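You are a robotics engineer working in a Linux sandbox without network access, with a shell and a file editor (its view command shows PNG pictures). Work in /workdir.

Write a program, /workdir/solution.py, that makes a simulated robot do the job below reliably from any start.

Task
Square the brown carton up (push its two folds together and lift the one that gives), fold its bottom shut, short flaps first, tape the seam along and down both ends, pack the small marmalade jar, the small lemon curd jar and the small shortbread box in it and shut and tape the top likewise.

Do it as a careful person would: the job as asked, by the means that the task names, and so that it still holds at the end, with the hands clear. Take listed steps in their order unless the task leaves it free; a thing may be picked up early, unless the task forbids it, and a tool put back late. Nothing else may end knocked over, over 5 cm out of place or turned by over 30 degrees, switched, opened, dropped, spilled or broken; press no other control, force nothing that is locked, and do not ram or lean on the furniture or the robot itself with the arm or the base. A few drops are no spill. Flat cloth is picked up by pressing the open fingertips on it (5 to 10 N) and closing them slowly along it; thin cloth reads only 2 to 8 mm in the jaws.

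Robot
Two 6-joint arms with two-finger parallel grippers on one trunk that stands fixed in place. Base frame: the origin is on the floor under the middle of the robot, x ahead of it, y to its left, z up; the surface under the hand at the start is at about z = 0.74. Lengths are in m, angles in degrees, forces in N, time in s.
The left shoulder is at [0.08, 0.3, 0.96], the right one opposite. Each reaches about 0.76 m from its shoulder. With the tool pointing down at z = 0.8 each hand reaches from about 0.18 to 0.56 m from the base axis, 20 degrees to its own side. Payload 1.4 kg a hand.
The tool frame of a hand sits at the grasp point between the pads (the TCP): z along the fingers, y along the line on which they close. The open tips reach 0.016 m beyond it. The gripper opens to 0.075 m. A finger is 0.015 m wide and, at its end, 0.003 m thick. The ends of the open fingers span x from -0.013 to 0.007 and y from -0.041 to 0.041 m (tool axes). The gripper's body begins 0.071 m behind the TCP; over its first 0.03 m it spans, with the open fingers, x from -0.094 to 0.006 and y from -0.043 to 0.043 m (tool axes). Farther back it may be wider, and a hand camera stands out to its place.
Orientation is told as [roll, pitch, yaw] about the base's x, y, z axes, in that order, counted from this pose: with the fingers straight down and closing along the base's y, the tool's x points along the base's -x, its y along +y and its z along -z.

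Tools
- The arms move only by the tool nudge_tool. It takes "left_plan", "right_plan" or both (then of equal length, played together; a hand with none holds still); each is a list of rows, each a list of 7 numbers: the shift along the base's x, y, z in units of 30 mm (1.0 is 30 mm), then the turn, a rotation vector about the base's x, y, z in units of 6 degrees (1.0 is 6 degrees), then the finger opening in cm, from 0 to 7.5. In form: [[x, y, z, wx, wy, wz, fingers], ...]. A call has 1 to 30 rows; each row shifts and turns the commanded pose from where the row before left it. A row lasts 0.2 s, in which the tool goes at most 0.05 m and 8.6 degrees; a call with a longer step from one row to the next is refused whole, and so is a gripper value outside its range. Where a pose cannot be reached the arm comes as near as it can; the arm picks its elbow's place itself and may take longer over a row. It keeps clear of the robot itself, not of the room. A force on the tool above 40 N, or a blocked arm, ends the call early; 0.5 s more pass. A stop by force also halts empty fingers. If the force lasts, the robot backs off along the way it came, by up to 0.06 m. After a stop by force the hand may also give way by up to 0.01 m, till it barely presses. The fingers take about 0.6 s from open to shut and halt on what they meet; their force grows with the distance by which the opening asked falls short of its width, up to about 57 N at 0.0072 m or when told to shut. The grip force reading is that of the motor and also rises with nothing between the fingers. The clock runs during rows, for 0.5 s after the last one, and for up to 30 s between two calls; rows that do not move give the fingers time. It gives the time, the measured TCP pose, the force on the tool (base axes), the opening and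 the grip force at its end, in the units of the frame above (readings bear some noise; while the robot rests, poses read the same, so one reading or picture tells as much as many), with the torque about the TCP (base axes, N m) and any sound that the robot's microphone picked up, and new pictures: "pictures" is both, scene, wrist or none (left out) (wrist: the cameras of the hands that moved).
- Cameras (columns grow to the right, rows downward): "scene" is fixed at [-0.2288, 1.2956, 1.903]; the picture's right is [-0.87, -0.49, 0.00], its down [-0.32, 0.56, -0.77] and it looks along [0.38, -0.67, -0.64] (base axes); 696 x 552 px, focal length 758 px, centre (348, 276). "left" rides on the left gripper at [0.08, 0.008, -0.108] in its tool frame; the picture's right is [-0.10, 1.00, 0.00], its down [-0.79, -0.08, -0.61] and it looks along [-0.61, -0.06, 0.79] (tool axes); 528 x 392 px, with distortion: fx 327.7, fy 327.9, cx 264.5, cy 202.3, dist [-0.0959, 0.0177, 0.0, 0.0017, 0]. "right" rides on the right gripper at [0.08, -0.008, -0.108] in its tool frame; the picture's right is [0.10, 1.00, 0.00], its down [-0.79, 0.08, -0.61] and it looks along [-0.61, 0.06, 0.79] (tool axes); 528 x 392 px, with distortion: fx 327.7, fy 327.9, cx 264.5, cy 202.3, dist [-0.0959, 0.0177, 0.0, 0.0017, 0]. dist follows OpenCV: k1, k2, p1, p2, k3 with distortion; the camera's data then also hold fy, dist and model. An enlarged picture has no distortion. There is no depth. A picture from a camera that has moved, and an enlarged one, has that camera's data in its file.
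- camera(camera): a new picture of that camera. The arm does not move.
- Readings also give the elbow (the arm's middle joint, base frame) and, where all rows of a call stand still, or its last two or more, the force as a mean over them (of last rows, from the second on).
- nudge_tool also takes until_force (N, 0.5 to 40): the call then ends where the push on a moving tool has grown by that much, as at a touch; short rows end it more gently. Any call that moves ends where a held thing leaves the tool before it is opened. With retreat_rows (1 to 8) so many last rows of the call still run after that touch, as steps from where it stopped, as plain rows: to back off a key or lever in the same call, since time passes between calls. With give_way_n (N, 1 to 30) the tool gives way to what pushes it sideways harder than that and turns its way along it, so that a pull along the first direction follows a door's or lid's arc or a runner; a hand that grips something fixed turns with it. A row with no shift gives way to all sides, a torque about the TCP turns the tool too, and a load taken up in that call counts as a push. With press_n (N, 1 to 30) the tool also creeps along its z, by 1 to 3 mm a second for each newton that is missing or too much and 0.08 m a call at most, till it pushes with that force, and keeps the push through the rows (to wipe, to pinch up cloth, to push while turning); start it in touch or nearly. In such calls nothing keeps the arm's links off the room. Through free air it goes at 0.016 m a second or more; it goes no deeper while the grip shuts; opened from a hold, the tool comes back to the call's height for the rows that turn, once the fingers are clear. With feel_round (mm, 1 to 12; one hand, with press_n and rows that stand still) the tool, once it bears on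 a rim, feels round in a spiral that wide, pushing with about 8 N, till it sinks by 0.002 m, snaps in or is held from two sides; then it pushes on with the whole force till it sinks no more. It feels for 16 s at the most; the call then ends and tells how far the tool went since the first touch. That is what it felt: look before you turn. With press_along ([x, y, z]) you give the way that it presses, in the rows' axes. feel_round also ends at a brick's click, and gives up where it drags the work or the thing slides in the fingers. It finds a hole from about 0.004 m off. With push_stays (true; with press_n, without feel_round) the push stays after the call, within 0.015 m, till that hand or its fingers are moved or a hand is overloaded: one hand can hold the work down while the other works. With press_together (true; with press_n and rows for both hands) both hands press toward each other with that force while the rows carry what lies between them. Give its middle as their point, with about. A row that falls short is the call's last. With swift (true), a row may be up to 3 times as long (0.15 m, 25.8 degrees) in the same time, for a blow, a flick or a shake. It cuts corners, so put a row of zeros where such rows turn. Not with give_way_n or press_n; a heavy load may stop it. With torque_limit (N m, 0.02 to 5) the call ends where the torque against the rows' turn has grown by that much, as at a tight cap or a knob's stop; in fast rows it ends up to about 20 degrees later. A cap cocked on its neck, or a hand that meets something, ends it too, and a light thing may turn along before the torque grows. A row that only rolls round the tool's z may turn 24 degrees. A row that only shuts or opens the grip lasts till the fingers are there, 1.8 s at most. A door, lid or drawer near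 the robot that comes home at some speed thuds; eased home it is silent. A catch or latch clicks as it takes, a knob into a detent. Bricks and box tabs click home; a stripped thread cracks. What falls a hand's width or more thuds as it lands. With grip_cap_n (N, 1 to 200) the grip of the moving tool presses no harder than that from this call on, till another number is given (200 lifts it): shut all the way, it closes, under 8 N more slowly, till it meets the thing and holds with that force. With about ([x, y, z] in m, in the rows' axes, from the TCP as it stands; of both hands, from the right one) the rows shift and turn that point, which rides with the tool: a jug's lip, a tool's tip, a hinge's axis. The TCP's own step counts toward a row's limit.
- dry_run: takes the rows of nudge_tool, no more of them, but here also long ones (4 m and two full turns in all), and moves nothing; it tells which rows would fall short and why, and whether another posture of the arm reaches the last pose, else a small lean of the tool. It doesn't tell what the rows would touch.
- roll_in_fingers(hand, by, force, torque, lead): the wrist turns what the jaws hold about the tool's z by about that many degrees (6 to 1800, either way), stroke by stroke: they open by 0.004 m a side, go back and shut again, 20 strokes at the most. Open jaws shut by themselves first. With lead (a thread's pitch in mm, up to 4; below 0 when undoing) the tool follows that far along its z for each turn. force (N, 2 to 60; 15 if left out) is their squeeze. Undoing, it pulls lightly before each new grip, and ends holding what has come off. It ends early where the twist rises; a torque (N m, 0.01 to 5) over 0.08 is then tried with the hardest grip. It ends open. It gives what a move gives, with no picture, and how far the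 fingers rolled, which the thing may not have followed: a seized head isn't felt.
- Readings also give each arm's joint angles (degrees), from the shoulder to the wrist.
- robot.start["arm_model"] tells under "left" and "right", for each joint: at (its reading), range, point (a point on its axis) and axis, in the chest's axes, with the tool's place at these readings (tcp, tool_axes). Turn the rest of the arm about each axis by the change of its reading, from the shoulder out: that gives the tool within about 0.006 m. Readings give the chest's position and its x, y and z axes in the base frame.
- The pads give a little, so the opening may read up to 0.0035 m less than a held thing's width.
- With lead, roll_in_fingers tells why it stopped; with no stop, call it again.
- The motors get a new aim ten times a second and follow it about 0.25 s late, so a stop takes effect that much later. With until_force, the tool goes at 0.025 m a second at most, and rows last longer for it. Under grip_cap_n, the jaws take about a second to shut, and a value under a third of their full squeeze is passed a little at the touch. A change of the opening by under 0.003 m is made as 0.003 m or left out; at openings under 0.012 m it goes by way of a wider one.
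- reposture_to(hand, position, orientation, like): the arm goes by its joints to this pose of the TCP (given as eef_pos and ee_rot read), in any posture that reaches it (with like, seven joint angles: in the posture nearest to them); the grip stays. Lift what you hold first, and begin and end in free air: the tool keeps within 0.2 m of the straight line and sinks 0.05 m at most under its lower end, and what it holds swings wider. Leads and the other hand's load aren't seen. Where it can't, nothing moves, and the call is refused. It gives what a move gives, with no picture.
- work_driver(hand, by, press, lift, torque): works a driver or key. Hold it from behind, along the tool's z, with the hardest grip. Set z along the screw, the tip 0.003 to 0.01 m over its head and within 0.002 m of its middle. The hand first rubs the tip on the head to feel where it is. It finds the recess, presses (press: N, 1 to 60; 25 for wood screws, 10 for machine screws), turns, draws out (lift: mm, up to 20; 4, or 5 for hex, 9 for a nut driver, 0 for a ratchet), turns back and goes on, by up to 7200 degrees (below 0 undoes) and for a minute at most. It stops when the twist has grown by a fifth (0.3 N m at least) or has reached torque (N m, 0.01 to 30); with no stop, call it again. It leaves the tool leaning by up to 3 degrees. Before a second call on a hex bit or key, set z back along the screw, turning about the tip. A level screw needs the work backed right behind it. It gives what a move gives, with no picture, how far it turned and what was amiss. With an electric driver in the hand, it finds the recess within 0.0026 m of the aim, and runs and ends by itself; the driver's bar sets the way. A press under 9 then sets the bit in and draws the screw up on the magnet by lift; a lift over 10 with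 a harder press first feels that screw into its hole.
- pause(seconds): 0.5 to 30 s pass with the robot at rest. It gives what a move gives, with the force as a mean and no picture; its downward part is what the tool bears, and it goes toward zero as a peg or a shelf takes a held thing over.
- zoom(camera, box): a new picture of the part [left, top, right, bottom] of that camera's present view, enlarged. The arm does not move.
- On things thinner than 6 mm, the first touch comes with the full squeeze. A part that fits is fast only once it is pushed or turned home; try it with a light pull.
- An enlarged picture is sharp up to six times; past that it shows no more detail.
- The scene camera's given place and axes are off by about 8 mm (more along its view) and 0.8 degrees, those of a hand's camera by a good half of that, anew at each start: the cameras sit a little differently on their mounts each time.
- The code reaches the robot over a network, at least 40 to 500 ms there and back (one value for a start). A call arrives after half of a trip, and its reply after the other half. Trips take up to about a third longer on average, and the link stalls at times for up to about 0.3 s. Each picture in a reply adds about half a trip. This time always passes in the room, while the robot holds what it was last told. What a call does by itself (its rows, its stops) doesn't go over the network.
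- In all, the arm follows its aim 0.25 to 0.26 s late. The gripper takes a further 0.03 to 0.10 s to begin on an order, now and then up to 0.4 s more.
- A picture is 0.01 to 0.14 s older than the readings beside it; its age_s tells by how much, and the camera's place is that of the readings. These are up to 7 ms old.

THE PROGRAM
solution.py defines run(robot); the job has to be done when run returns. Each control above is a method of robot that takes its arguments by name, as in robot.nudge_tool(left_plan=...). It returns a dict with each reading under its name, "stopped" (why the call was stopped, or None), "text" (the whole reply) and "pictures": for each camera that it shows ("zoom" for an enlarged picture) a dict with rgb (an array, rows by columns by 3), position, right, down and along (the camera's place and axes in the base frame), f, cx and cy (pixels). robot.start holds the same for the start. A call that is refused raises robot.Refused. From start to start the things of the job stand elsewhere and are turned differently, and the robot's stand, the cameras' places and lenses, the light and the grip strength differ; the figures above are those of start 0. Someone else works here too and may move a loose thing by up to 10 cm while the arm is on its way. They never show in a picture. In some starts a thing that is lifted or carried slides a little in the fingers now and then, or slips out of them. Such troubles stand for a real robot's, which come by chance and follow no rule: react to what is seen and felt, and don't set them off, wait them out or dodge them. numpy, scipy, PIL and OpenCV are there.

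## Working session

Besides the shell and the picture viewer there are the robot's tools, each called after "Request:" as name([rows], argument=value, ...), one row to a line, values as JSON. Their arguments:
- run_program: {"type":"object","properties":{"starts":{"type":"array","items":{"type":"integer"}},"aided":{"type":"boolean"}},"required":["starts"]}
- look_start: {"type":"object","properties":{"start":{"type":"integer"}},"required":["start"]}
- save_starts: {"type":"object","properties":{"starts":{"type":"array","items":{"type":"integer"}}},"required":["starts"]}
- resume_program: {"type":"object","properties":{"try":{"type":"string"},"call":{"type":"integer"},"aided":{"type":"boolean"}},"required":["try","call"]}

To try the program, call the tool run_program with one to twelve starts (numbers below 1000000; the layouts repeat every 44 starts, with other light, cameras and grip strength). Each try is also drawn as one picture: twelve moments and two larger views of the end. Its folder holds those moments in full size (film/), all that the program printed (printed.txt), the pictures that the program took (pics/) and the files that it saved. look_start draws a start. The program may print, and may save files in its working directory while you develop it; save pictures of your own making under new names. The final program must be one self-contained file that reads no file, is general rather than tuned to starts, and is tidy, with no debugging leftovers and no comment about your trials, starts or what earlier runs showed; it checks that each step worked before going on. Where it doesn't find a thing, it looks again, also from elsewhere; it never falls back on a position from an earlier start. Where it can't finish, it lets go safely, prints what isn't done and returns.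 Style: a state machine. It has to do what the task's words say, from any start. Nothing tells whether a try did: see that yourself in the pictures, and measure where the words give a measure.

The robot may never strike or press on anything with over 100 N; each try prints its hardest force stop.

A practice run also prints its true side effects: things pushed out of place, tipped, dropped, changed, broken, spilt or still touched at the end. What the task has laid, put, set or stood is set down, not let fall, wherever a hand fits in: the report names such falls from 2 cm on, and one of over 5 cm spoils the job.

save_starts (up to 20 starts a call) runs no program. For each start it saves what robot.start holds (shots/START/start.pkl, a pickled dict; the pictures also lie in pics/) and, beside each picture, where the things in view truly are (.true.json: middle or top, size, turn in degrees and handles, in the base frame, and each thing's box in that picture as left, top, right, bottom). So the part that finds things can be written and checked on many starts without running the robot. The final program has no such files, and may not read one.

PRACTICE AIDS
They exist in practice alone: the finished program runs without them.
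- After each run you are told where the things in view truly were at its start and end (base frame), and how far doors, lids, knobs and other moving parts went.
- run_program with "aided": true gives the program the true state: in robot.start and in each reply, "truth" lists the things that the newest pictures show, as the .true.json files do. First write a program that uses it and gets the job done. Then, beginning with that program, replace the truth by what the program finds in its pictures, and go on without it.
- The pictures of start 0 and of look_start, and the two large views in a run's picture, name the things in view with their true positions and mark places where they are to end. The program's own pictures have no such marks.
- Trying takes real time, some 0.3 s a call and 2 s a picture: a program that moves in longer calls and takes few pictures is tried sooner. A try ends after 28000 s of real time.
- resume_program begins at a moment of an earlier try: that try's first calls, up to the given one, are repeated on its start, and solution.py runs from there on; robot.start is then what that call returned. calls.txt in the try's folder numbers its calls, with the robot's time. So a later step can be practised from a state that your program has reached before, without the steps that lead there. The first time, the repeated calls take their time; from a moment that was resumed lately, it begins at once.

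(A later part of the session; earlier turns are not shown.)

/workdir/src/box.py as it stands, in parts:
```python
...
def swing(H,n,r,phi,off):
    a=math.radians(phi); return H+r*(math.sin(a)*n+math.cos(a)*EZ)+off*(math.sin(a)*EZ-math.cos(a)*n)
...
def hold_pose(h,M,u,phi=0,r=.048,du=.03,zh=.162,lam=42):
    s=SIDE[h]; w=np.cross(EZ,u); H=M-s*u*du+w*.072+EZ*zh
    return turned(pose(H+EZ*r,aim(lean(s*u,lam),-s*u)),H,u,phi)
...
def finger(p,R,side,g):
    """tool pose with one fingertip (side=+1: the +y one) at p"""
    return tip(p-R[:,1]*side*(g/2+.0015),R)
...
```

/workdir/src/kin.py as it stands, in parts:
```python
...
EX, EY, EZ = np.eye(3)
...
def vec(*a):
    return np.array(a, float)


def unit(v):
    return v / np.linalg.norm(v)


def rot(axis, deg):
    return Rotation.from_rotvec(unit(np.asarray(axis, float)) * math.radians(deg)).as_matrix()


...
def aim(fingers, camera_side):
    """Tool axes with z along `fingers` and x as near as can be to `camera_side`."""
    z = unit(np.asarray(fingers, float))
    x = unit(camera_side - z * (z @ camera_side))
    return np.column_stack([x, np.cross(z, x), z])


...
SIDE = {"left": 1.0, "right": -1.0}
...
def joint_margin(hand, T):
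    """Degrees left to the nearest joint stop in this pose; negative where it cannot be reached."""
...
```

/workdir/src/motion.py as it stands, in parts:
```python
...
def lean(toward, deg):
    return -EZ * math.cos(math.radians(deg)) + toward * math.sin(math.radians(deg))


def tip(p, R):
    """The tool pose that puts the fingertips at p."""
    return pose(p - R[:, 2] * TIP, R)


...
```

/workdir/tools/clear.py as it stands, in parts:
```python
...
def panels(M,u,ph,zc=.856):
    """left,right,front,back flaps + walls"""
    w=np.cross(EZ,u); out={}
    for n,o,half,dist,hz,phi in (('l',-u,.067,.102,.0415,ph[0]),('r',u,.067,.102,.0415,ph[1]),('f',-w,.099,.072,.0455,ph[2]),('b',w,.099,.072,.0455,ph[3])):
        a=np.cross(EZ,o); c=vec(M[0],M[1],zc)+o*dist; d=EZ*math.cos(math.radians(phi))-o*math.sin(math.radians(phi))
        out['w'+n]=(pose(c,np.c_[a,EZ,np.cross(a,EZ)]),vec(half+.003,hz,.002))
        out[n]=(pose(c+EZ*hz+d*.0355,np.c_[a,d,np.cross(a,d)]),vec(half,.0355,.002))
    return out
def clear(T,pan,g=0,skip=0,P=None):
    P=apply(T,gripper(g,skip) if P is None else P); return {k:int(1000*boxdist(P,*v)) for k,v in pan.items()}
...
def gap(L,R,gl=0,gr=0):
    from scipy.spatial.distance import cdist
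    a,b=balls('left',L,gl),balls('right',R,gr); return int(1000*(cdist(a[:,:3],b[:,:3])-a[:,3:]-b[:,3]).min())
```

```bash
cd /workdir && cat src/box.py && cat exp/e9.py && cat exp/f4.py
```

```text
AWAY=pose(vec(.12,.58,.96),downward(75))
def swing(H,n,r,phi,off):
    a=math.radians(phi); return H+r*(math.sin(a)*n+math.cos(a)*EZ)+off*(math.sin(a)*EZ-math.cos(a)*n)
def pinch_R(w,psi,lam=40):
    u=np.cross(w,EZ); return rot(u,psi)@aim(lean(-u,lam),u)
def stand_at(X,w,a,dz,psi,du=0.03):
    u=np.cross(w,EZ); a=math.radians(a)
    H=X+u*du-w*.072+w*(.144*math.cos(a)-.162*math.sin(a))+EZ*(.144*math.sin(a)+.162*math.cos(a)+dz)
    return pose(H-lean(w,psi)*.045,pinch_R(w,psi))
def cal17(d,hands=('left',)):
    for h,o in (('left',vec(0,.15,1.3,.05,.7,-1.9)),('right',vec(-.3,.7,.3,-.65,-1.8,0))):
        if h in hands:
            a=d.arms[h]; a.offset=o; a.q=a.q+o; a.goal=arm_frames(h,a.q)[0]
def frame(d):
    T=d.truth; u=rot(EZ,T['carton']['yaw'])@EX; w=np.cross(EZ,u); M=(vec(*T['carton back wall']['centre'])+vec(*T['carton']['centre']))/2; M[2]=.74
    return M,u,w
def short_pose(h,M,u,phi,out=0,dd=.02,r=.058,zh=.158,end=.03):
    s=SIDE[h]; w=np.cross(EZ,u); k=np.interp(phi,(55,105),(1,0)); t=rot(EZ,s*(12+8*k))@(s*u)
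    p=swing(M-s*u*.102+w*((.07-dd-end)*k+end)+EZ*zh,s*u,r,phi,.006+out)
    return tip(p,rot(u,5+5*k)@aim(lean(t,np.interp(phi,(0,90,138),(52,46,31))),-t))
def straddle(M,u,depth,g,gap=.006,zh=.158,dw=-.022,mu=10):
    w=np.cross(EZ,u); return tip(M-u*(.104+gap-g/2)+w*dw+EZ*(zh-depth),aim(lean(w,mu),-w))
def back_pose(M,u,phi,rho,g,r=.04,ins=.052,lam=45,zh=.162):
    w=np.cross(EZ,u); o=swing(M-u*(.102-ins)+w*.072+EZ*zh,-w,r,phi,.0035)
    R=rot(u,rho)@aim(lean(u,lam),-u); return finger(o,R,np.sign(R[:,1]@w),g)
def normal(n,phi): return n*math.cos(math.radians(phi))-EZ*math.sin(math.radians(phi))
def hold_pose(h,M,u,phi=0,r=.048,du=.03,zh=.162,lam=42):
    s=SIDE[h]; w=np.cross(EZ,u); H=M-s*u*du+w*.072+EZ*zh
    return turned(pose(H+EZ*r,aim(lean(s*u,lam),-s*u)),H,u,phi)
def front_pose(M,u,phi,out=0,du=.05,r=.055,zh=.162,beta=40):
    w=np.cross(EZ,u); t=rot(EZ,-beta)@-u
    return tip(swing(M+u*du-w*.072+EZ*zh,w,r,phi,.006+out),aim(lean(t,50),-t))
def deep_pose(M,u,up=0,ins=.04,lam=60,zh=.162,deep=.007):
    w=np.cross(EZ,u); return tip(M-u*(.102-ins)-w*.072+EZ*(zh-deep+up),aim(lean(u,lam),-u))
def finger(p,R,side,g):
    """tool pose with one fingertip (side=+1: the +y one) at p"""
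    return tip(p-R[:,1]*side*(g/2+.0015),R)
def y_pose(M,u,phi,r,rho,out=0,g=.042,ins=.042,lam=42,zh=.162):
    w=np.cross(EZ,u); o=swing(M+u*(.102-ins)+w*.072+EZ*zh,-w,r,phi,.0035+out)
    R=rot(u,rho)@aim(lean(-u,lam),u); return finger(o,R,np.sign(R[:,1]@w),g)
YS=((15,.012,15),(28,.012,28),(36,.03,24),(48,.04,14),(68,.042,2),(90,.042,0))
def arc_pose(M,u,phi,out=0,ins=.05,lam=45,r=.048,zh=.162,g=.055,rho=0):
    w=np.cross(EZ,u); o=swing(M-u*(.102-ins)-w*.072+EZ*zh,w,r,phi,.0035+out)
    R=rot(u,rho)@aim(lean(u,lam),-u); return finger(o,R,-np.sign(R[:,1]@w),g)
def run(robot):
    d=Dev(robot)
    c=d.truth['carton']; u=rot(EZ,c['yaw'])@EX; w=np.cross(EZ,u); C=vec(c['centre'][0],c['centre'][1],0.74)
    LF=C-0.1*u; H=C+0.1*u
    RL=aim(lean(u,48),-w); RR=aim(lean(-u,35),-w)
    L0=tip(LF-0.012*u+EZ*0.02,RL); R0=tip(H+0.16*u+EZ*0.02,RR)
    d.mv(left=[shifted(L0,EZ*0.1),L0],right=[shifted(R0,EZ*0.1),R0],grip=0,free=True)
    d.settle(HANDS,0.003,1)
    d.mv(left=shifted(L0,-EZ*0.028),right=shifted(R0,-EZ*0.028),step=0.008); d.show('touch')
    z={h:tip_of(d.at(h))[2] for h in HANDS}
    L2=tip(LF-0.012*u+EZ*(z['left']-0.74),RL)
    ang=lambda: d.truth['carton left wall']['now']
    R1=tip(H+0.16*u+EZ*(z['right']-0.74+0.005),RR)
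    d.mv(left=(L2,-EZ*8),right=R1,step=0.01); d.show('set')
    d.mv(right=shifted(R1,-u*0.036),step=0.006); d.show('in')
    s=(tip_of(d.at('right'))-tip_of(R1))@u
    R2=shifted(R1,u*(s+0.006)-EZ*0.002)
    d.mv(right=R2,grip=0.8,rest=3); d.mv(right=(R2,-EZ*4)); d.show('down')
    d.mv(left=(L2,u*3-EZ*8),right=(shifted(R2,-u*0.004),-u*9-EZ*2)); d.show('F9')
    R2=shifted(R2,u*((tip_of(d.at('right'))-tip_of(R2))@u+0.002))
    def arc(th,F,r=0.14):
        b=u*r*math.cos(math.radians(th))+EZ*r*math.sin(math.radians(th))
        return shifted(R2,b-u*0.14-EZ*0.005),-unit(b+0.2*u)*F
    F=25
    d.mv(left=(L2,u*(F-4)-EZ*8),right=(R2,-u*F-EZ*2)); d.show(f'F{F}'); pass
    d.mv(right=arc(12,F),step=0.006); d.show('lift'); d.pic('right'); d.angles()
    if ang()<5: return
    d.mv(left=[(L2,u*10-EZ*8),(L2,u*6-EZ*8)],right=[arc(20,14),arc(30,9)],step=0.008); 
    d.mv(left=(L2,u*3-EZ*8),right=[arc(40,7),arc(50,6),arc(60,6)],step=0.012); 
    dn=lambda th,F: (arc(th,0)[0],-EZ*F)
    d.mv(right=[arc(70,6),arc(80,6),dn(88,6)],step=0.012); d.show('88'); d.pic('right'); d.angles()
    d.k.update(u=u,w=w,R2=R2,L2=L2,C=C); d.mark('sq')
    d.mv(left=[shifted(L2,-u*0.02+EZ*0.02),shifted(L2,-u*0.12+EZ*0.15)]); d.show('away'); d.zoom_at(C,0.5); d.angles()
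    for th in (105,120,135):
        d.mv(right=[dn(th-7,6),dn(th,6)],step=0.012); d.show(th); d.zoom_at(C,0.5); d.angles()
    d.mv(right=[dn(125,3),dn(115,2),dn(105,0),shifted(dn(95,0)[0],EZ*0.005),shifted(dn(80,0)[0],EZ*0.05)],step=0.012); d.show('back'); d.zoom_at(C,0.5); d.angles()
    d.mv(left=pose(vec(.28,.3,.96),DOWN),right=pose(vec(.28,-.3,.96),DOWN)); d.zoom_at(C,0.5); d.angles()
    d.mark('tube')
def run(robot):
    (fold if abs(robot.start['right_gripper_width']-.0218)>.004 else gun)(robot)
AWAY=pose(vec(.12,.58,.96),downward(75))
def swing(H,n,r,phi,off):
    a=math.radians(phi); return H+r*(math.sin(a)*n+math.cos(a)*EZ)+off*(math.sin(a)*EZ-math.cos(a)*n)
def pinch_R(w,psi,lam=40):
    u=np.cross(w,EZ); return rot(u,psi)@aim(lean(-u,lam),u)
def stand_at(X,w,a,dz,psi,du=0.03):
    u=np.cross(w,EZ); a=math.radians(a)
    H=X+u*du-w*.072+w*(.144*math.cos(a)-.162*math.sin(a))+EZ*(.144*math.sin(a)+.162*math.cos(a)+dz)
    return pose(H-lean(w,psi)*.045,pinch_R(w,psi))
def short_at(h,M,u,zh,phi,out=0,r=.055,dw=-.015):
    s=SIDE[h]; w=np.cross(EZ,u); lam=np.interp(phi,(0,90,150),(40,25,8))
    return tip(swing(M-s*u*.1+w*dw+EZ*zh,s*u,r,phi,.006+out),rot(u,18)@aim(lean(s*u,lam),-w))
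def fold(robot):
    d=Dev(robot,('020','tube')); r=['right']
    c=d.truth['carton']; u=rot(EZ,c['yaw'])@EX; w=np.cross(EZ,u); C=vec(c['centre'][0],c['centre'][1],0.74)
    P=pose(C+u*0.05-w*0.09+EZ*0.152,pinch_R(w,68))
    d.mv(right=[shifted(P,-w*0.04+EZ*0.07),shifted(P,-w*0.05+EZ*0.01)],grip=6,free=True); d.settle(r,0.003,1)
    d.mv(right=P,step=0.015); d.fingers('right',0); d.show('pinch',r); d.pic('scene'); d.angles()
    u2=rot(EZ,-70)@EX; w2=np.cross(EZ,u2); X=vec(.37,-.05,.74)
    d.mv(right=[shifted(P,EZ*0.04),pose(P[:3,3]+EZ*0.10,pinch_R(w,42)),stand_at(X,w2,28,.02,22)],step=0.02)
    d.mv(right=[stand_at(X,w2,*s) for s in ((26,0,20),(17,0,13),(8,0,6),(0,0,0))],step=0.012); d.settle(r,.003,1); d.show('down',r); d.pic('scene'); d.angles()
    d.mv(right=(d.goal('right'),-EZ*4)); d.mark('held')
    T=d.truth; b=T['carton back bottom flap']; u=rot(EZ,T['carton']['yaw'])@EX; w=np.cross(EZ,u); M=vec(*b['pivot'])-w*.07; M[2]=.74; log('M',mm(M),b)
    L=lambda *a,**k: short_at('left',M,u,.158,*a,**k)
    d.mv(left=[shifted(L(0,.07),EZ*.04),L(0,.05)],grip=0,free=True); d.settle(['left'],.003,1)
    for seq in ((0,),(15,30),(45,60,75,90),(105,120,135),(150,)):
        d.mv(left=[L(a) for a in seq],step=0.01); d.show(seq[-1]); d.zoom_at(M+EZ*.15,.4); d.angles()
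    d.mv(left=[L(a) for a in (130,115,100,85,70)]+[shifted(L(70),EZ*.07)],step=0.012); d.pic('left'); d.angles()
    d.k.update(M=M,u=u); d.mark('left')
def gun(robot):
    d=Dev(robot,('023','gun')); r=['right']; V=d.k['V']; a=d.arms['right']
    a.load=4.5; a.load_point=apply(inv(V),vec(-.02,0,0)); a.push_point=apply(inv(V),ROLLER)
    t=rot(EZ,175)@EX; c=vec(.43,.102,.763)
    P=lambda s,z,p: gun_pose(c+t*s+EZ*z,t,p)@V
    def look(tag,s):
        d.show(tag,r); log('   roller',mm(apply(d.at('right')@inv(V),ROLLER)-c), d.last['right_wrist_torque']); d.zoom_at(c+t*s+EZ*.03,.28); d.angles(1)
    d.mv(left=AWAY); d.mv(right=[P(0,.06,20),P(0,.02,20)]); d.settle(r)
    d.mv(right=[P(0,0,20),(P(0,0,20),-EZ*16)],step=0.006,rest=3); look('press',0)
    d.mv(right=[(P(.08,0,20),-EZ*16)],step=0.008); look('8cm',.03)
    d.mv(right=[P(.08,0,20),P(.09,0.04,20)],step=0.008); look('lift',.03)
    t=rot(EZ,85)@EX; c=vec(.495,-.10,.765)
    d.mv(right=[P(0,.05,0),P(0,.02,-20)]); d.settle(r)
    d.mv(right=[P(0,0,-20),(P(0,0,-20),-EZ*14)],step=0.006,rest=3); look('press',0)
    d.mv(right=[(P(.05,0,0),-EZ*14),(P(.1,0,30),-EZ*14)],step=0.008); look('8cm',.03)
    d.mv(right=[P(.1,0,30),P(.11,0.04,30)],step=0.008); look('lift',.03)
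    for t_ in d.seen:
        if 'tape' in t_['name']: log(t_)
```

```bash
cd /workdir && cat src/motion.py && cat src/dev.py && cat exp/g2.py && cat mk.sh
```

```text
# ---------------------------------------------------------------- moving the arms

class Trouble(Exception):
    """A step cannot go on as planned."""


TIP = 0.016
JOINT_LAG = vec(0.4, 1.1, 1.0, 1.2, 1.4, 1.0)
JOINT_STIFFNESS = vec(80, 80, 80, 10, 10, 10)


def lean(toward, deg):
    return -EZ * math.cos(math.radians(deg)) + toward * math.sin(math.radians(deg))


def tip(p, R):
    """The tool pose that puts the fingertips at p."""
    return pose(p - R[:, 2] * TIP, R)


def tip_of(T):
    return T[:3, 3] + T[:3, 2] * TIP


class Arm:
    """One arm: where it is wanted, what it was told, and how far each joint must be led against its friction."""

    def __init__(self, hand, reply):
        self.hand = hand
        self.grip = min(7.5, round(reply[hand + "_gripper_width"] * 100, 1))
        self.bias = np.zeros(6)
        self.lag = JOINT_LAG.copy()
        self.push_point = vec(0, 0, TIP)
        self.load, self.load_point = 0.0, np.zeros(3)
        self.offset = np.zeros(6)
        self.forget(reply)

    def place(self, reply):
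        """Where the tool truly is at these readings."""
        return arm_frames(self.hand, self.joints(read_pose(reply, self.hand)) + self.offset)[0]

    def forget(self, reply):
        self.goal, self.told = self.place(reply), read_pose(reply, self.hand)
        self.q = self.joints(self.goal)
        self.way = np.zeros(6)
        self.trim = np.zeros(6)
        self.run = np.zeros(6)
        self.push = np.zeros(3)

    def joints(self, T):
        found = solve_arm(self.hand, T)
        if found is None:
            raise Trouble(f"the {self.hand} hand cannot reach {np.round(T[:3, 3], 3)}")
        return found[0]

    def order(self):
        R, weight = self.goal[:3, :3], self.load * EZ
        wrench = np.r_[self.push + weight, np.cross(R @ self.push_point, self.push) + np.cross(R @ self.load_point, weight)]
        give = np.degrees(jacobian(self.hand, self.q).T @ wrench / JOINT_STIFFNESS)
        q = self.q - self.offset + self.bias + self.way * self.lag + self.trim + give
        return arm_frames(self.hand, np.clip(q, JOINT_RANGE[:, 0] + 0.5, JOINT_RANGE[:, 1] - 0.5))[0]

    def head_for(self, T, push):
        """The order that brings the arm one step on, to T, pushing there with the given force."""
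        q = self.joints(T)
        dq = q - self.q
        self.run = np.where(self.run * dq >= 0, self.run + dq, dq)
        flips = (np.abs(self.run) > 0.15) & (np.sign(self.run) != self.way)
        self.way = np.where(flips, np.sign(self.run), self.way)
        self.trim[flips] = 0
        self.q, self.goal, self.push = q, T, push
        return self.order()

    def learn(self, T):
        """Take in how a move through free air ended."""
        short = np.clip(self.q - self.joints(T), -2, 2)
        went = np.abs(self.run) > 2.0
        self.bias += np.where(went, 0.35 * short, 0)
        self.lag = np.clip(self.lag + np.where(went, 0.25 * short * self.way, 0), 0.5 * JOINT_LAG, 1.8 * JOINT_LAG)

    def correct(self, T):
        """The order that takes up what is left between T and the goal."""
        short = self.q - self.joints(T)
        off = np.abs(short) > 0.12
        back = off & (np.sign(short) != self.way)
        self.trim = np.where(back, 0, self.trim + np.where(off, short, 0))
        self.way = np.where(back, np.sign(short), self.way)
        self.run = np.where(back, 0, self.run)
        return self.order()


class Mover:
    """Both arms, moved along paths of tool poses in the base frame."""

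    def __init__(self, robot):
        self.robot = robot
        self.last = robot.start
        self.arms = {h: Arm(h, robot.start) for h in HANDS}

    def take(self, reply):
        self.last = reply
        return reply

    def at(self, hand):
        return self.arms[hand].place(self.last)

    def goal(self, hand):
        return self.arms[hand].goal

    def width(self, hand):
        return self.last[hand + "_gripper_width"]

    def miss(self, hand):
        """How far the fingertips are from where they were sent."""
        return tip_of(self.at(hand)) - tip_of(self.goal(hand))

    def send(self, orders, **options):
        """Play lists of orders (a pose and an opening each), one list for each hand; False if a call was cut short."""
        hands = list(orders)
        rows, told = {h: [] for h in hands}, {h: [self.arms[h].told] for h in hands}
        for ends in zip(*orders.values()):
            starts = [told[h][-1] for h in hands]
            gaps = np.array([apart(A, B) for A, (B, _) in zip(starts, ends)])
            n = max(1, math.ceil((gaps / (0.048, 8.3)).max()))
            for h, A, (B, grip) in zip(hands, starts, ends):
                step = [*((B[:3, 3] - A[:3, 3]) / 0.03 / n), *(rotvec(B[:3, :3] @ A[:3, :3].T) / 6 / n), grip]
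                rows[h] += [[float(x) for x in step]] * n
                told[h] += [blend(A, B, (i + 1) / n) for i in range(n)]
        total = len(rows[hands[0]])
        size = math.ceil(total / math.ceil(total / 30))
        for a in range(0, total, size):
            reply = self.take(self.robot.nudge_tool(**{h + "_plan": rows[h][a:a + size] for h in hands}, **options))
            if reply["stopped"] or "out of reach" in reply["text"]:
                for h in hands:
                    self.arms[h].forget(reply)
                return False
            for h in hands:
                self.arms[h].told = told[h][min(total, a + size)]
        return True

    def go(self, paths, step=0.03, deg=5.5, grip=None, rest=0, free=False, **options):
        """Move hands in step through their lists of stations: a pose, or a pose with a force to push with and an opening."""
        paths = {h: p if isinstance(p, list) else [p] for h, p in paths.items()}
        steps = {h: [(self.goal(h), self.arms[h].push, self.arms[h].grip if grip is None else grip)] for h in paths}
        for i in range(max(map(len, paths.values()))):
            legs = {}
            for h, p in paths.items():
                end = p[min(i, len(p) - 1)]
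                end = end if isinstance(end, tuple) else (end,)
                legs[h] = (*steps[h][-1], *end, *(None, np.zeros(3), steps[h][-1][2])[len(end):])
            sizes = np.array([(*apart(A, B), np.linalg.norm(g - f)) for A, f, _, B, g, _ in legs.values()])
            n = max(1, math.ceil((sizes / (step, deg, 3.0)).max() - 1e-6))
            for h, (A, f, a, B, g, b) in legs.items():
                steps[h] += [(blend(A, B, t), f + t * (g - f), round(a + t * (b - a), 2)) for t in np.arange(1, n + 1) / n]
        for h in paths:
            for T, _, _ in steps[h]:
                self.arms[h].joints(T)
            self.arms[h].grip = steps[h][-1][2]
        orders = {h: [(self.arms[h].head_for(T, f), g) for T, f, g in p[1:] + p[-1:] * rest] for h, p in steps.items()}
        done = self.send(orders, **options)
        if done and free:
            for h in paths:
                self.arms[h].learn(self.at(h))
        return done

    def settle(self, hands, within=0.002, tries=3):
        """Take up the last millimetres of a move in free air."""
        for _ in range(tries):
            off = [h for h in hands if np.linalg.norm(self.miss(h)) > within or apart(self.at(h), self.goal(h))[1] > 1.2]
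            if not off:
                return
            self.send({h: [(self.arms[h].correct(self.at(h)), self.arms[h].grip)] for h in off})

    def fingers(self, hand, opening, **options):
        self.arms[hand].grip = opening
        self.send({hand: [(self.arms[hand].told, opening)] * 3}, **options)
        return self.width(hand)


# ---- dev only
import json, pickle, faulthandler, time
faulthandler.dump_traceback_later(1500, exit=True)
np.set_printoptions(precision=4, suppress=True, linewidth=200)
_t0 = time.time()
_log = open("log.txt", "w")
def log(*a):
    _log.write(" ".join(str(x) for x in a) + "\n"); _log.flush()
def save(name, obj):
    pickle.dump(obj, open(name + ".pkl", "wb"))
def mm(v): return np.round(np.asarray(v) * 1000).astype(int)

class DevMixin:
    truth = None
    def take(self, r):
        if self.truth is None: self.truth = {}
        if "left_eef_pos" in r: self.last = r
        if "truth" in r:
            self.seen = r["truth"] or []
            for t in self.seen:
                self.truth[t["name"].replace("brown ", "").replace("small ", "")] = t
        if "left_eef_pos" in r:
            extra = [l for l in r["text"].split("\n") if not l.startswith(("left_", "right_", "clock", "chest", "left joints", "right joints", "stops so far"))]
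            if extra or r["stopped"]: log("   >>", r["clock"], r["stopped"], extra)
        return r

    def show(self, tag, hands=HANDS):
        r = self.last
        for h in hands:
            T = self.at(h)
            log(f"{tag} {r['clock']}/{time.time()-_t0:.0f} {h[0]} tip={mm(tip_of(T))} e={mm(self.miss(h))} de={np.round(rotvec(T[:3,:3]@self.goal(h)[:3,:3].T)).astype(int)} F={np.round(r[h+'_ft_force']).astype(int)} w={r[h+'_gripper_width']*1000:.1f}")

    def angles(self, gun=False):
        ab = lambda n: "".join(x[0] for x in n.split()[2:])
        T = sorted(getattr(self, "seen", []), key=lambda t: t["name"])
        log("   truth:", " ".join(f"{ab(t['name'])[:2]}={t['now']:.0f}" for t in T if "now" in t),
              " ".join(f"| {t['name'][-6:]} {mm(t.get('centre', t.get('top')))} y{t.get('yaw')} t{t.get('tilt')}" for t in T
                       if t["name"] == "brown carton" or gun and "gun" in t["name"] or "tape" in t["name"] and "gun" not in t["name"]))

    def pic(self, cam, box=None):
        r = self.robot.zoom(camera=cam, box=[int(b) for b in box]) if box is not None else self.robot.camera(camera=cam)
        self.take(r)
        c = next(iter(r["pictures"].values()))
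        if cam == "scene" and box is None: self.scene_cam = c
        return c

    def zoom_at(self, p, size):
        c = getattr(self, "scene_cam", None) or self.robot.start["pictures"].get("scene") or self.pic("scene")
        d = np.asarray(p) - c["position"]
        z = d @ c["along"]
        u, v = c["cx"] + c["f"] * (d @ c["right"]) / z, c["cy"] + c["f"] * (d @ c["down"]) / z
        w = min(c["f"] * size / z / 2, 347)
        u = min(max(u, w), 696 - w); hh = w * 552 / 696; v = min(max(v, hh), 552 - hh)
        return self.pic("scene", [u - w, v - hh, u + w, v + hh])

class Counted:
    def __init__(self, robot):
        self._r, self.calls, self.start, self.Refused = robot, 0, robot.start, robot.Refused
    def __getattr__(self, name):
        f = getattr(self._r, name)
        def g(**kw):
            self.calls += 1
            return f(**kw)
        return g

class Dev(DevMixin, Mover):
    def __init__(self, robot, resume=None):
        Mover.__init__(self, Counted(robot)); self.k = {}
        if resume:
            import glob
            s = pickle.load(open(sorted(glob.glob(f"/workdir/runs/{resume[0]}*/mark_{resume[1]}.pkl"))[-1], "rb"))
            for h in HANDS: self.arms[h].__dict__.update(s["arms"][h])
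            self.robot.calls, self.truth, self.k, self.scene_cam = s["calls"], s["truth"], s["k"], s["scene"]
        self.take(robot.start)
    def mark(self, name):
        self.take(self.robot.pause(seconds=0.5))
        c = getattr(self, "scene_cam", None) or self.robot.start["pictures"].get("scene")
        save("mark_" + name, dict(arms={h: dict(a.__dict__) for h, a in self.arms.items()}, calls=self.robot.calls, truth=self.truth, k=self.k,
                                  scene={k: v for k, v in c.items() if k != "rgb"}))
        log("MARK", name, "call", self.robot.calls)
    def mv(self, left=None, right=None, must=True, **kw):
        ok = self.go({h: p for h, p in (("left", left), ("right", right)) if p is not None}, **kw)
        if must and not ok:
            self.show("CUT"); self.pic("scene"); self.angles(); raise Trouble("cut")
        return ok
def run(robot):
    d=Dev(robot,('032','x')); l=['left']; r=['right']; u=rot(EZ,-71)@EX; w=np.cross(EZ,u); M=vec(.372,-.051,.74)
    def look(tag): d.show(tag); d.zoom_at(M+EZ*.15,.45); d.angles()
    P=lambda h,phi,f=0,**k: (short_pose(h,M,u,phi,**k),f*normal(SIDE[h]*u,phi))
    d.mv(left=[P('left',20),P('left',40,2)]+[P('left',a,3) for a in (55,70,85,100,115)]+[P('left',131,5)],step=.015); look('L145')
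    d.mv(left=[P('left',125,2),P('left',105),P('left',80,out=.02),shifted(P('left',60,out=.02)[0],EZ*.03-u*.06)],step=.03); 
    G=d.goal('right'); d.mv(right=G); d.fingers('right',6)
    d.mv(right=[turned(shifted(G,u*.06+EZ*.05),G[:3,3]+EZ*.05,u,25),pose(G[:3,3]+u*.12+EZ*.05-w*.03,aim(lean(w,45),-w))]); cal17(d,r); look('free'); M,u,w=frame(d)
    K=dict(du=.055,lam=48)
    H=hold_pose('left',M,u,**K); d.mv(left=[shifted(H,-H[:3,2]*.07)],grip=5,free=True); d.settle(l,.003,1)
    d.mv(left=H,step=.02); d.fingers('left',0); d.mv(left=(H,-EZ*4)); look('held'); M,u,w=frame(d)
    k=dict(dd=.045)
    d.mv(right=[shifted(P('right',0,out=.04,**k)[0],EZ*.02),P('right',0,out=.02,**k)],grip=0,free=True); d.settle(r,.003,1)
    d.mv(right=[P('right',0,**k),P('right',15,1,**k)]+[P('right',a,3,**k) for a in (30,45,60,75,90,105,120,130,140)],step=.015); look('R150')
    Q=lambda phi,f=0,**k: (front_pose(M,u,phi,du=.05,**k),f*normal(w,phi))
    d.mv(right=[P('right',125,2,**k),P('right',105,**k),P('right',80,out=.02,**k),shifted(P('right',30,out=.02,**k)[0],EZ*.04),shifted(Q(0,out=.025)[0],EZ*.04),Q(0,out=.025)],step=.03); d.settle(r,.003,1); look('front0')
    d.k.update(M=M,u=u); d.mark('shorts')
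    d.mv(right=[Q(0),Q(15,2),Q(35,3)],step=.012); look('front35')
    if d.truth['carton front bottom flap']['now']<22: return
    d.mv(right=[Q(a,5) for a in (45,60,75,92)],step=.012); look('front90')
    d.mv(left=[(hold_pose('left',M,u,a,**K),-EZ*3) for a in (15,30,45,60)],step=.012); look('twist')
    d.mark('twisted')
#!/bin/bash
cat src/kin.py src/motion.py src/dev.py src/gun.py src/box.py "$@" > solution.py; python3 -m py_compile solution.py; grep -n "while " solution.py; date
```

```bash
cd /workdir && cat tools/clear.py && cat exp/g1.py && cat exp/g4.py && cat src/gun.py && grep -n "^def \|^[A-Z_]* =" src/kin.py
```

```text
import sys; sys.path.insert(0,'/workdir/src')
exec(open('/workdir/src/kin.py').read()); exec(open('/workdir/src/motion.py').read()); exec(open('/workdir/src/gun.py').read()); exec(open('/workdir/src/box.py').read())
np.set_printoptions(precision=3,suppress=True,linewidth=200)
def grid(x,y,z,s=.006):
    g=[np.linspace(a,b,max(2,int(abs(b-a)/s)+1)) if a!=b else [a] for a,b in (x,y,z)]
    return np.stack(np.meshgrid(*g,indexing='ij'),-1).reshape(-1,3)
ZS=[-.06,-.05,-.04,-.02,0,.016]
def gripper(g=0,skip=0):
    P=[]
    for z in np.arange(.016-skip,-.06,-.004):
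        x0=np.interp(z,ZS,[-.098,-.098,-.068,-.04,-.02,-.006]); t=np.interp(z,ZS,[.026,.023,.02,.012,.008,.003])
        for s in (1,-1): P.append(grid((x0,.007),(s*g/2,s*(g/2+t)),(z,z)))
    P.append(grid((-.094,.006),(-.045,.045),(-.085,-.06),.008))
    a=np.arange(0,6.28,.25)
    for z in np.arange(-.085,-.2,-.01): P.append(np.c_[-.044+.031*np.cos(a),.031*np.sin(a),z+0*a])
    P.append(grid((.069,.101),(-.024,.024),(-.141,-.105),.008)); P.append(grid((-.02,.07),(-.012,.012),(-.133,-.117),.008))
    return np.vstack(P)
def boxdist(P,T,half):
    q=np.abs((P-T[:3,3])@T[:3,:3])-half
    return (np.linalg.norm(np.maximum(q,0),axis=1)+np.minimum(q.max(1),0)).min()
def panels(M,u,ph,zc=.856):
    """left,right,front,back flaps + walls"""
    w=np.cross(EZ,u); out={}
    for n,o,half,dist,hz,phi in (('l',-u,.067,.102,.0415,ph[0]),('r',u,.067,.102,.0415,ph[1]),('f',-w,.099,.072,.0455,ph[2]),('b',w,.099,.072,.0455,ph[3])):
        a=np.cross(EZ,o); c=vec(M[0],M[1],zc)+o*dist; d=EZ*math.cos(math.radians(phi))-o*math.sin(math.radians(phi))
        out['w'+n]=(pose(c,np.c_[a,EZ,np.cross(a,EZ)]),vec(half+.003,hz,.002))
        out[n]=(pose(c+EZ*hz+d*.0355,np.c_[a,d,np.cross(a,d)]),vec(half,.0355,.002))
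    return out
def clear(T,pan,g=0,skip=0,P=None):
    P=apply(T,gripper(g,skip) if P is None else P); return {k:int(1000*boxdist(P,*v)) for k,v in pan.items()}
def between(A,B,g=0):
    from scipy.spatial import cKDTree
    return int(1000*cKDTree(apply(A,gripper(g))).query(apply(B,gripper(g)))[0].min())
def balls(h,T,g=0):
    q=solve_arm(h,T)[0]; _,P,A=arm_frames(h,q); o=A[4]*SIDE[h]; up=unit(P[3]-P[4]); B=[]
    def cap(a,b,r):
        for t in np.linspace(0,1,max(2,int(np.linalg.norm(b-a)/.015))): B.append([*(a+t*(b-a)),r])
    cap(P[4]+o*.045+up*.008,P[4]+o*.075+up*.008,.042); cap(P[3]-A[3]*.015,P[3]+A[3]*.015,.042); cap(P[3]+o*.03,P[4]+o*.02,.04); cap(P[2],P[3],.036); cap(P[1],P[2],.04)
    G=apply(T,gripper(g)[::2]); return np.vstack([B,np.c_[G,np.zeros(len(G))]])
def gap(L,R,gl=0,gr=0):
    from scipy.spatial.distance import cdist
    a,b=balls('left',L,gl),balls('right',R,gr); return int(1000*(cdist(a[:,:3],b[:,:3])-a[:,3:]-b[:,3]).min())
def run(robot):
    d=Dev(robot,('026','held')); cal17(d); l=['left']; d.pic('scene')
    T=d.truth; b=T['carton back bottom flap']; u=rot(EZ,T['carton']['yaw'])@EX; w=np.cross(EZ,u); M=vec(*b['pivot'])-w*.072; M[2]=.74; log('M',mm(M),b)
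    def push(phi,out=0,dd=.02,r=.058):
        return tip(swing(M-u*.102+w*(.07-dd)+EZ*.158,u,r,phi,.006+out),rot(u,22)@aim(lean(u,np.interp(phi,(0,90,140),(52,48,32))),-u))
    def look(tag): d.show(tag); d.zoom_at(M+EZ*.15,.4); d.angles()
    S=lambda out: tip(M-u*(.108+out)-w*.055+EZ*.14,rot(u,15)@aim(lean(u,52),-u))
    d.mv(left=[shifted(S(.08),EZ*.06),S(.05)],grip=0,free=True); d.settle(l,.003,1)
    d.mv(left=S(-.004),step=.008); look('pre')
    d.mv(left=[S(.025),push(0,.02)],step=.02); d.settle(l); look('off'); d.pic('left')
    F=lambda phi,f: (push(phi),f*(u*math.cos(math.radians(phi))-EZ*math.sin(math.radians(phi))))
    d.mv(left=push(0),step=.008); look(0)
    for a,f in ((8,3),(16,5),(30,6),(45,6),(60,6)):
        d.mv(left=F(a,f),step=.008); look(a)
    d.mv(left=[push(50),push(35),push(20),push(0,.01)],step=.012); look('back'); d.pic('left')
    d.mark('x')
def run(robot):
    d=Dev(robot,('036','y0')); l=['left']; r=['right']; M,u=d.k['M'],d.k['u']; w=np.cross(EZ,u)
    def look(tag): d.show(tag); d.zoom_at(M+EZ*.15,.45); d.angles()
    Y=lambda *a,**k: y_pose(M,u,*a,**k)
    L=shifted(deep_pose(M,u),w*.003); d.mv(left=L,grip=1.6,rest=1); d.mv(left=(shifted(L,-EZ*.004),-EZ*6),rest=1); d.fingers('left',0)
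    d.mv(left=(L,w*4-EZ*3),right=[(Y(*s),-EZ*3-w*2) for s in YS[:2]],step=.008)
    d.mv(left=[(L,w*k-EZ*3) for k in (6,6,4,1)],right=[(Y(*s),5*normal(-w,s[0])) for s in YS[2:]],step=.008); look('Y90')
    if d.truth['carton back bottom flap']['now']<60: return
    d.mv(right=[(Y(90,.042,-6),-EZ*7,4.2),(Y(90,.042,-6,g=.02),-EZ*7,2),(Y(90,.042,-3,g=0),-EZ*8,0)],step=.005); look('shut')
    A=lambda *a,**k: arc_pose(M,u,*a,**k)
    d.mv(left=L,grip=3,rest=2); d.mv(left=[(shifted(L,EZ*.02),0*EZ,4),(A(0,.008),0*EZ,5.5)],step=.015)
    d.mv(left=[(A(a),normal(w,a)*(1+a/13)) for a in (0,15,30,45,60,75,90)],step=.012); look('A90')
    G=d.goal('right'); d.mv(right=[shifted(G,EZ*.03),pose(vec(.42,-.3,.95),aim(lean(EX,20),-EX))]); look('one'); d.k.update(zip('Muw',frame(d))); d.mark('shut')
    if d.truth['carton front bottom flap']['now']<70: return
    g=d.truth['red tape gun']; G0=pose(vec(*g['centre']),rot(EZ,g['yaw']))
    N=grasp(0,0,-.08); V=grasp(15,1,-.045); a=d.arms['right']
    up=lambda T,z=0.08: shifted(T,EZ*z)
    d.mv(right=[up(G0@N,.15),up(G0@N,.05)],grip=6,free=True,step=.045,deg=8); d.settle(r,.003,1); d.mv(right=G0@N,step=0.02); d.fingers('right',0)
    a.load=4.5; a.load_point=apply(inv(N),vec(-.02,0,0)); G1=pose(vec(.40,-.375,.769),rot(EZ,-95))
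    d.mv(right=[up(G0@N,.06),up(G1@N,.06),G1@N],step=0.02,deg=7); a.load=0; d.mv(right=G1@N); d.fingers('right',6)
    d.mv(right=up(G1@N,.08)); d.zoom_at(G1[:3,3],.5); d.angles(1)
    g=d.truth['red tape gun']; G1=pose(vec(*g['centre']),rot(EZ,g['yaw']))
    T=up(G1@V,.08); d.mv(right=[pose(T[:3,3],DOWN),T,up(G1@V,.05)],deg=8,free=True); d.settle(r); d.mv(right=G1@V,step=0.015); d.settle(r); d.fingers('right',0); d.show('rev',r)
    a.load=4.5; a.load_point=apply(inv(V),vec(-.02,0,0)); a.push_point=apply(inv(V),ROLLER)
    d.mv(right=up(G1@V,.12),step=0.02); d.pic('scene'); d.angles(1)
    d.k.update(V=V,G1=G1); d.mark('armed')

ROLLER = vec(0.1415, -0.0505, 0.0)
def gun_pose(c, t, p):
    x = lean(-t, p); z = np.cross(EZ, t)
    R = np.column_stack([x, np.cross(z, x), z]); return pose(c - R @ ROLLER, R)
def grasp(sig, rev, gx):
    return pose(vec(gx, -.016, 0), aim(lean(EX, sig), EX if rev else -EX))
inv = np.linalg.inv
11:DOWN = np.diag([-1.0, 1.0, -1.0])
12:HANDS = ("left", "right")
15:def vec(*a):
19:def unit(v):
23:def rot(axis, deg):
27:def rotvec(R):
31:def from_rotvec(w):
35:def wrap(a, period=360.0):
39:def pose(p, R=None):
47:def shifted(T, d):
51:def turned(T, point, axis, deg):
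56:def apply(T, pts):
60:def blend(A, B, t):
65:def apart(A, B):
70:def aim(fingers, camera_side):
77:def downward(yaw=0.0):
83:SIDE = {"left": 1.0, "right": -1.0}
84:JOINT_RANGE = np.array([[-148, 173], [-88, 118], [2, 175], [-88, 88], [2, 178], [-118, 118]], float)
86:FOREARM_BEND = math.atan2(0.06, 0.245)
87:WRIST_IN_TOOL = vec(-0.044, 0.0, -0.1664)
90:def solve_arm(hand, T):
119:def joint_margin(hand, T):
128:def read_pose(reply, hand):
133:def arm_frames(hand, q):
150:def jacobian(hand, q):
```

```bash
cd /workdir && cat >> src/box.py <<'E'
def span_pose(M,u,phi,rho,r,out=0,lam=38,dw=-.022,zh=.158):
    w=np.cross(EZ,u); o=swing(M+u*.102+w*dw+EZ*zh,-u,r,phi,.004+out)
    R=rot(w,rho)@aim(lean(w,lam),-w); return finger(o,R,np.sign(R[:,1]@u),.075)
def seam_pose(M,u,z,du=-.03,lam=40,zh=.164):
    return tip(M+u*du+EZ*(zh+z),aim(lean(u,lam),-u))
def long_pose(h,M,u,side,phi,out=0,du=.04,r=.055,zh=.162,beta=30,lam=45):
    """closed tips on the long flap at side (+1 back, -1 front)"""
    s=SIDE[h]; w=np.cross(EZ,u); t=unit(s*u*math.cos(math.radians(beta))-side*w*math.sin(math.radians(beta)))
    return tip(swing(M-s*u*du+side*w*.072+EZ*zh,-side*w,r,phi,.006+out),aim(lean(t,lam),-t))
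E
cat > /tmp/b1.py <<'E'
exec(open('/workdir/tools/clear.py').read())
for az,M in ((-90,vec(.36,0,.74)),(-80,vec(.36,-.02,.74))):
  u=rot(EZ,az)@EX; w=np.cross(EZ,u)
  for du,lam in ((.06,50),(.07,55),(.075,62)):
    print('az',az,du,lam)
    H=lambda a: hold_pose('right',M,u,a,du=du,lam=lam)
    print('  hold margins',[joint_margin('right',H(a)) for a in (0,40,60)],{k:v for k,v in clear(H(40),panels(M,u,(90,90,0,40))).items() if v<20})
    for phi,rho,r in ((0,20,.058),(45,20,.058),(80,15,.06),(92,0,.063)):
        L=span_pose(M,u,phi,rho,r); c=clear(L,panels(M,u,(74,phi,0,0)),.075)
        print('  ',phi,joint_margin('left',L),gap(L,H(0),.075),{k:v for k,v in c.items() if v<20})
    print('   twist',[gap(L,H(a),.075) for a in (20,30,40,50)],[clear(L,panels(M,u,(90,90,0,a)),.075)['b'] for a in (30,40,50)])
    print('   front',[(gap(long_pose('left',M,u,-1,a),H(40)),joint_margin('left',long_pose('left',M,u,-1,a)),clear(long_pose('left',M,u,-1,a),panels(M,u,(90,90,a,40)))['b']) for a in (0,30,60,90)],[clear(H(40),panels(M,u,(90,90,a,40)))['f'] for a in (0,15,30,45,60)])
E
python3 /tmp/b1.py
```

```text
az -90 0.06 50
  hold margins [42.239067779689464, 37.20182591766189, 20.397424023476503] {'f': 18, 'b': -1}
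   0 -8.18816176147817 -34 {'r': 0}
   45 11.021988982955179 -4 {'r': -1, 'f': 6}
   80 29.141049274763738 14 {'l': 9, 'r': -1, 'f': -1}
   92 52.7277114234187 28 {'l': -1, 'r': -1, 'f': -1}
   twist [2, 1, 0, 0] [42, 35, 29]
   front [(80, 45.166248953217405, 97), (68, 48.15080760203439, 69), (55, 48.32399965863891, 44), (48, 45.677626744955745, 30)] [18, 6, 0, 1, 7]
az -90 0.07 55
  hold margins [36.71681774534335, 35.015081281813735, 18.849485642925345] {'f': 18, 'b': -1}
   0 -8.18816176147817 -33 {'r': 0}
   45 11.021988982955179 3 {'r': -1, 'f': 6}
   80 29.141049274763738 17 {'l': 9, 'r': -1, 'f': -1}
   92 52.7277114234187 39 {'l': -1, 'r': -1, 'f': -1}
   twist [5, 5, 2, 2] [42, 35, 29]
   front [(96, 45.166248953217405, 97), (85, 48.15080760203439, 69), (73, 48.32399965863891, 44), (68, 45.677626744955745, 30)] [18, 6, 0, 6, 16]
az -90 0.075 62
  hold margins [29.416554151743377, 33.402393575247345, 18.66829564088573] {'f': 18, 'b': -1}
   0 -8.18816176147817 -30 {'r': 0}
   45 11.021988982955179 10 {'r': -1, 'f': 6}
   80 29.141049274763738 23 {'l': 9, 'r': -1, 'f': -1}
   92 52.7277114234187 46 {'l': -1, 'r': -1, 'f': -1}
   twist [17, 17, 16, 15] [42, 35, 29]
   front [(111, 45.166248953217405, 97), (100, 48.15080760203439, 69), (91, 48.32399965863891, 44), (86, 45.677626744955745, 30)] [18, 6, 5, 14, 20]
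az -80 0.06 50
  hold margins [27.220160126488217, 40.58315694669302, 23.22914657218044] {'f': 18, 'b': -1}Traceback (most recent call last):
  File "/tmp/b1.py", line 10, in <module>
    print('  ',phi,joint_margin('left',L),gap(L,H(0),.075),{k:v for k,v in c.items() if v<20})
                                          ~~~^^^^^^^^^^^^^
  File "<string>", line 42, in gap
  File "<string>", line 35, in balls
TypeError: 'NoneType' object is not subscriptable
```

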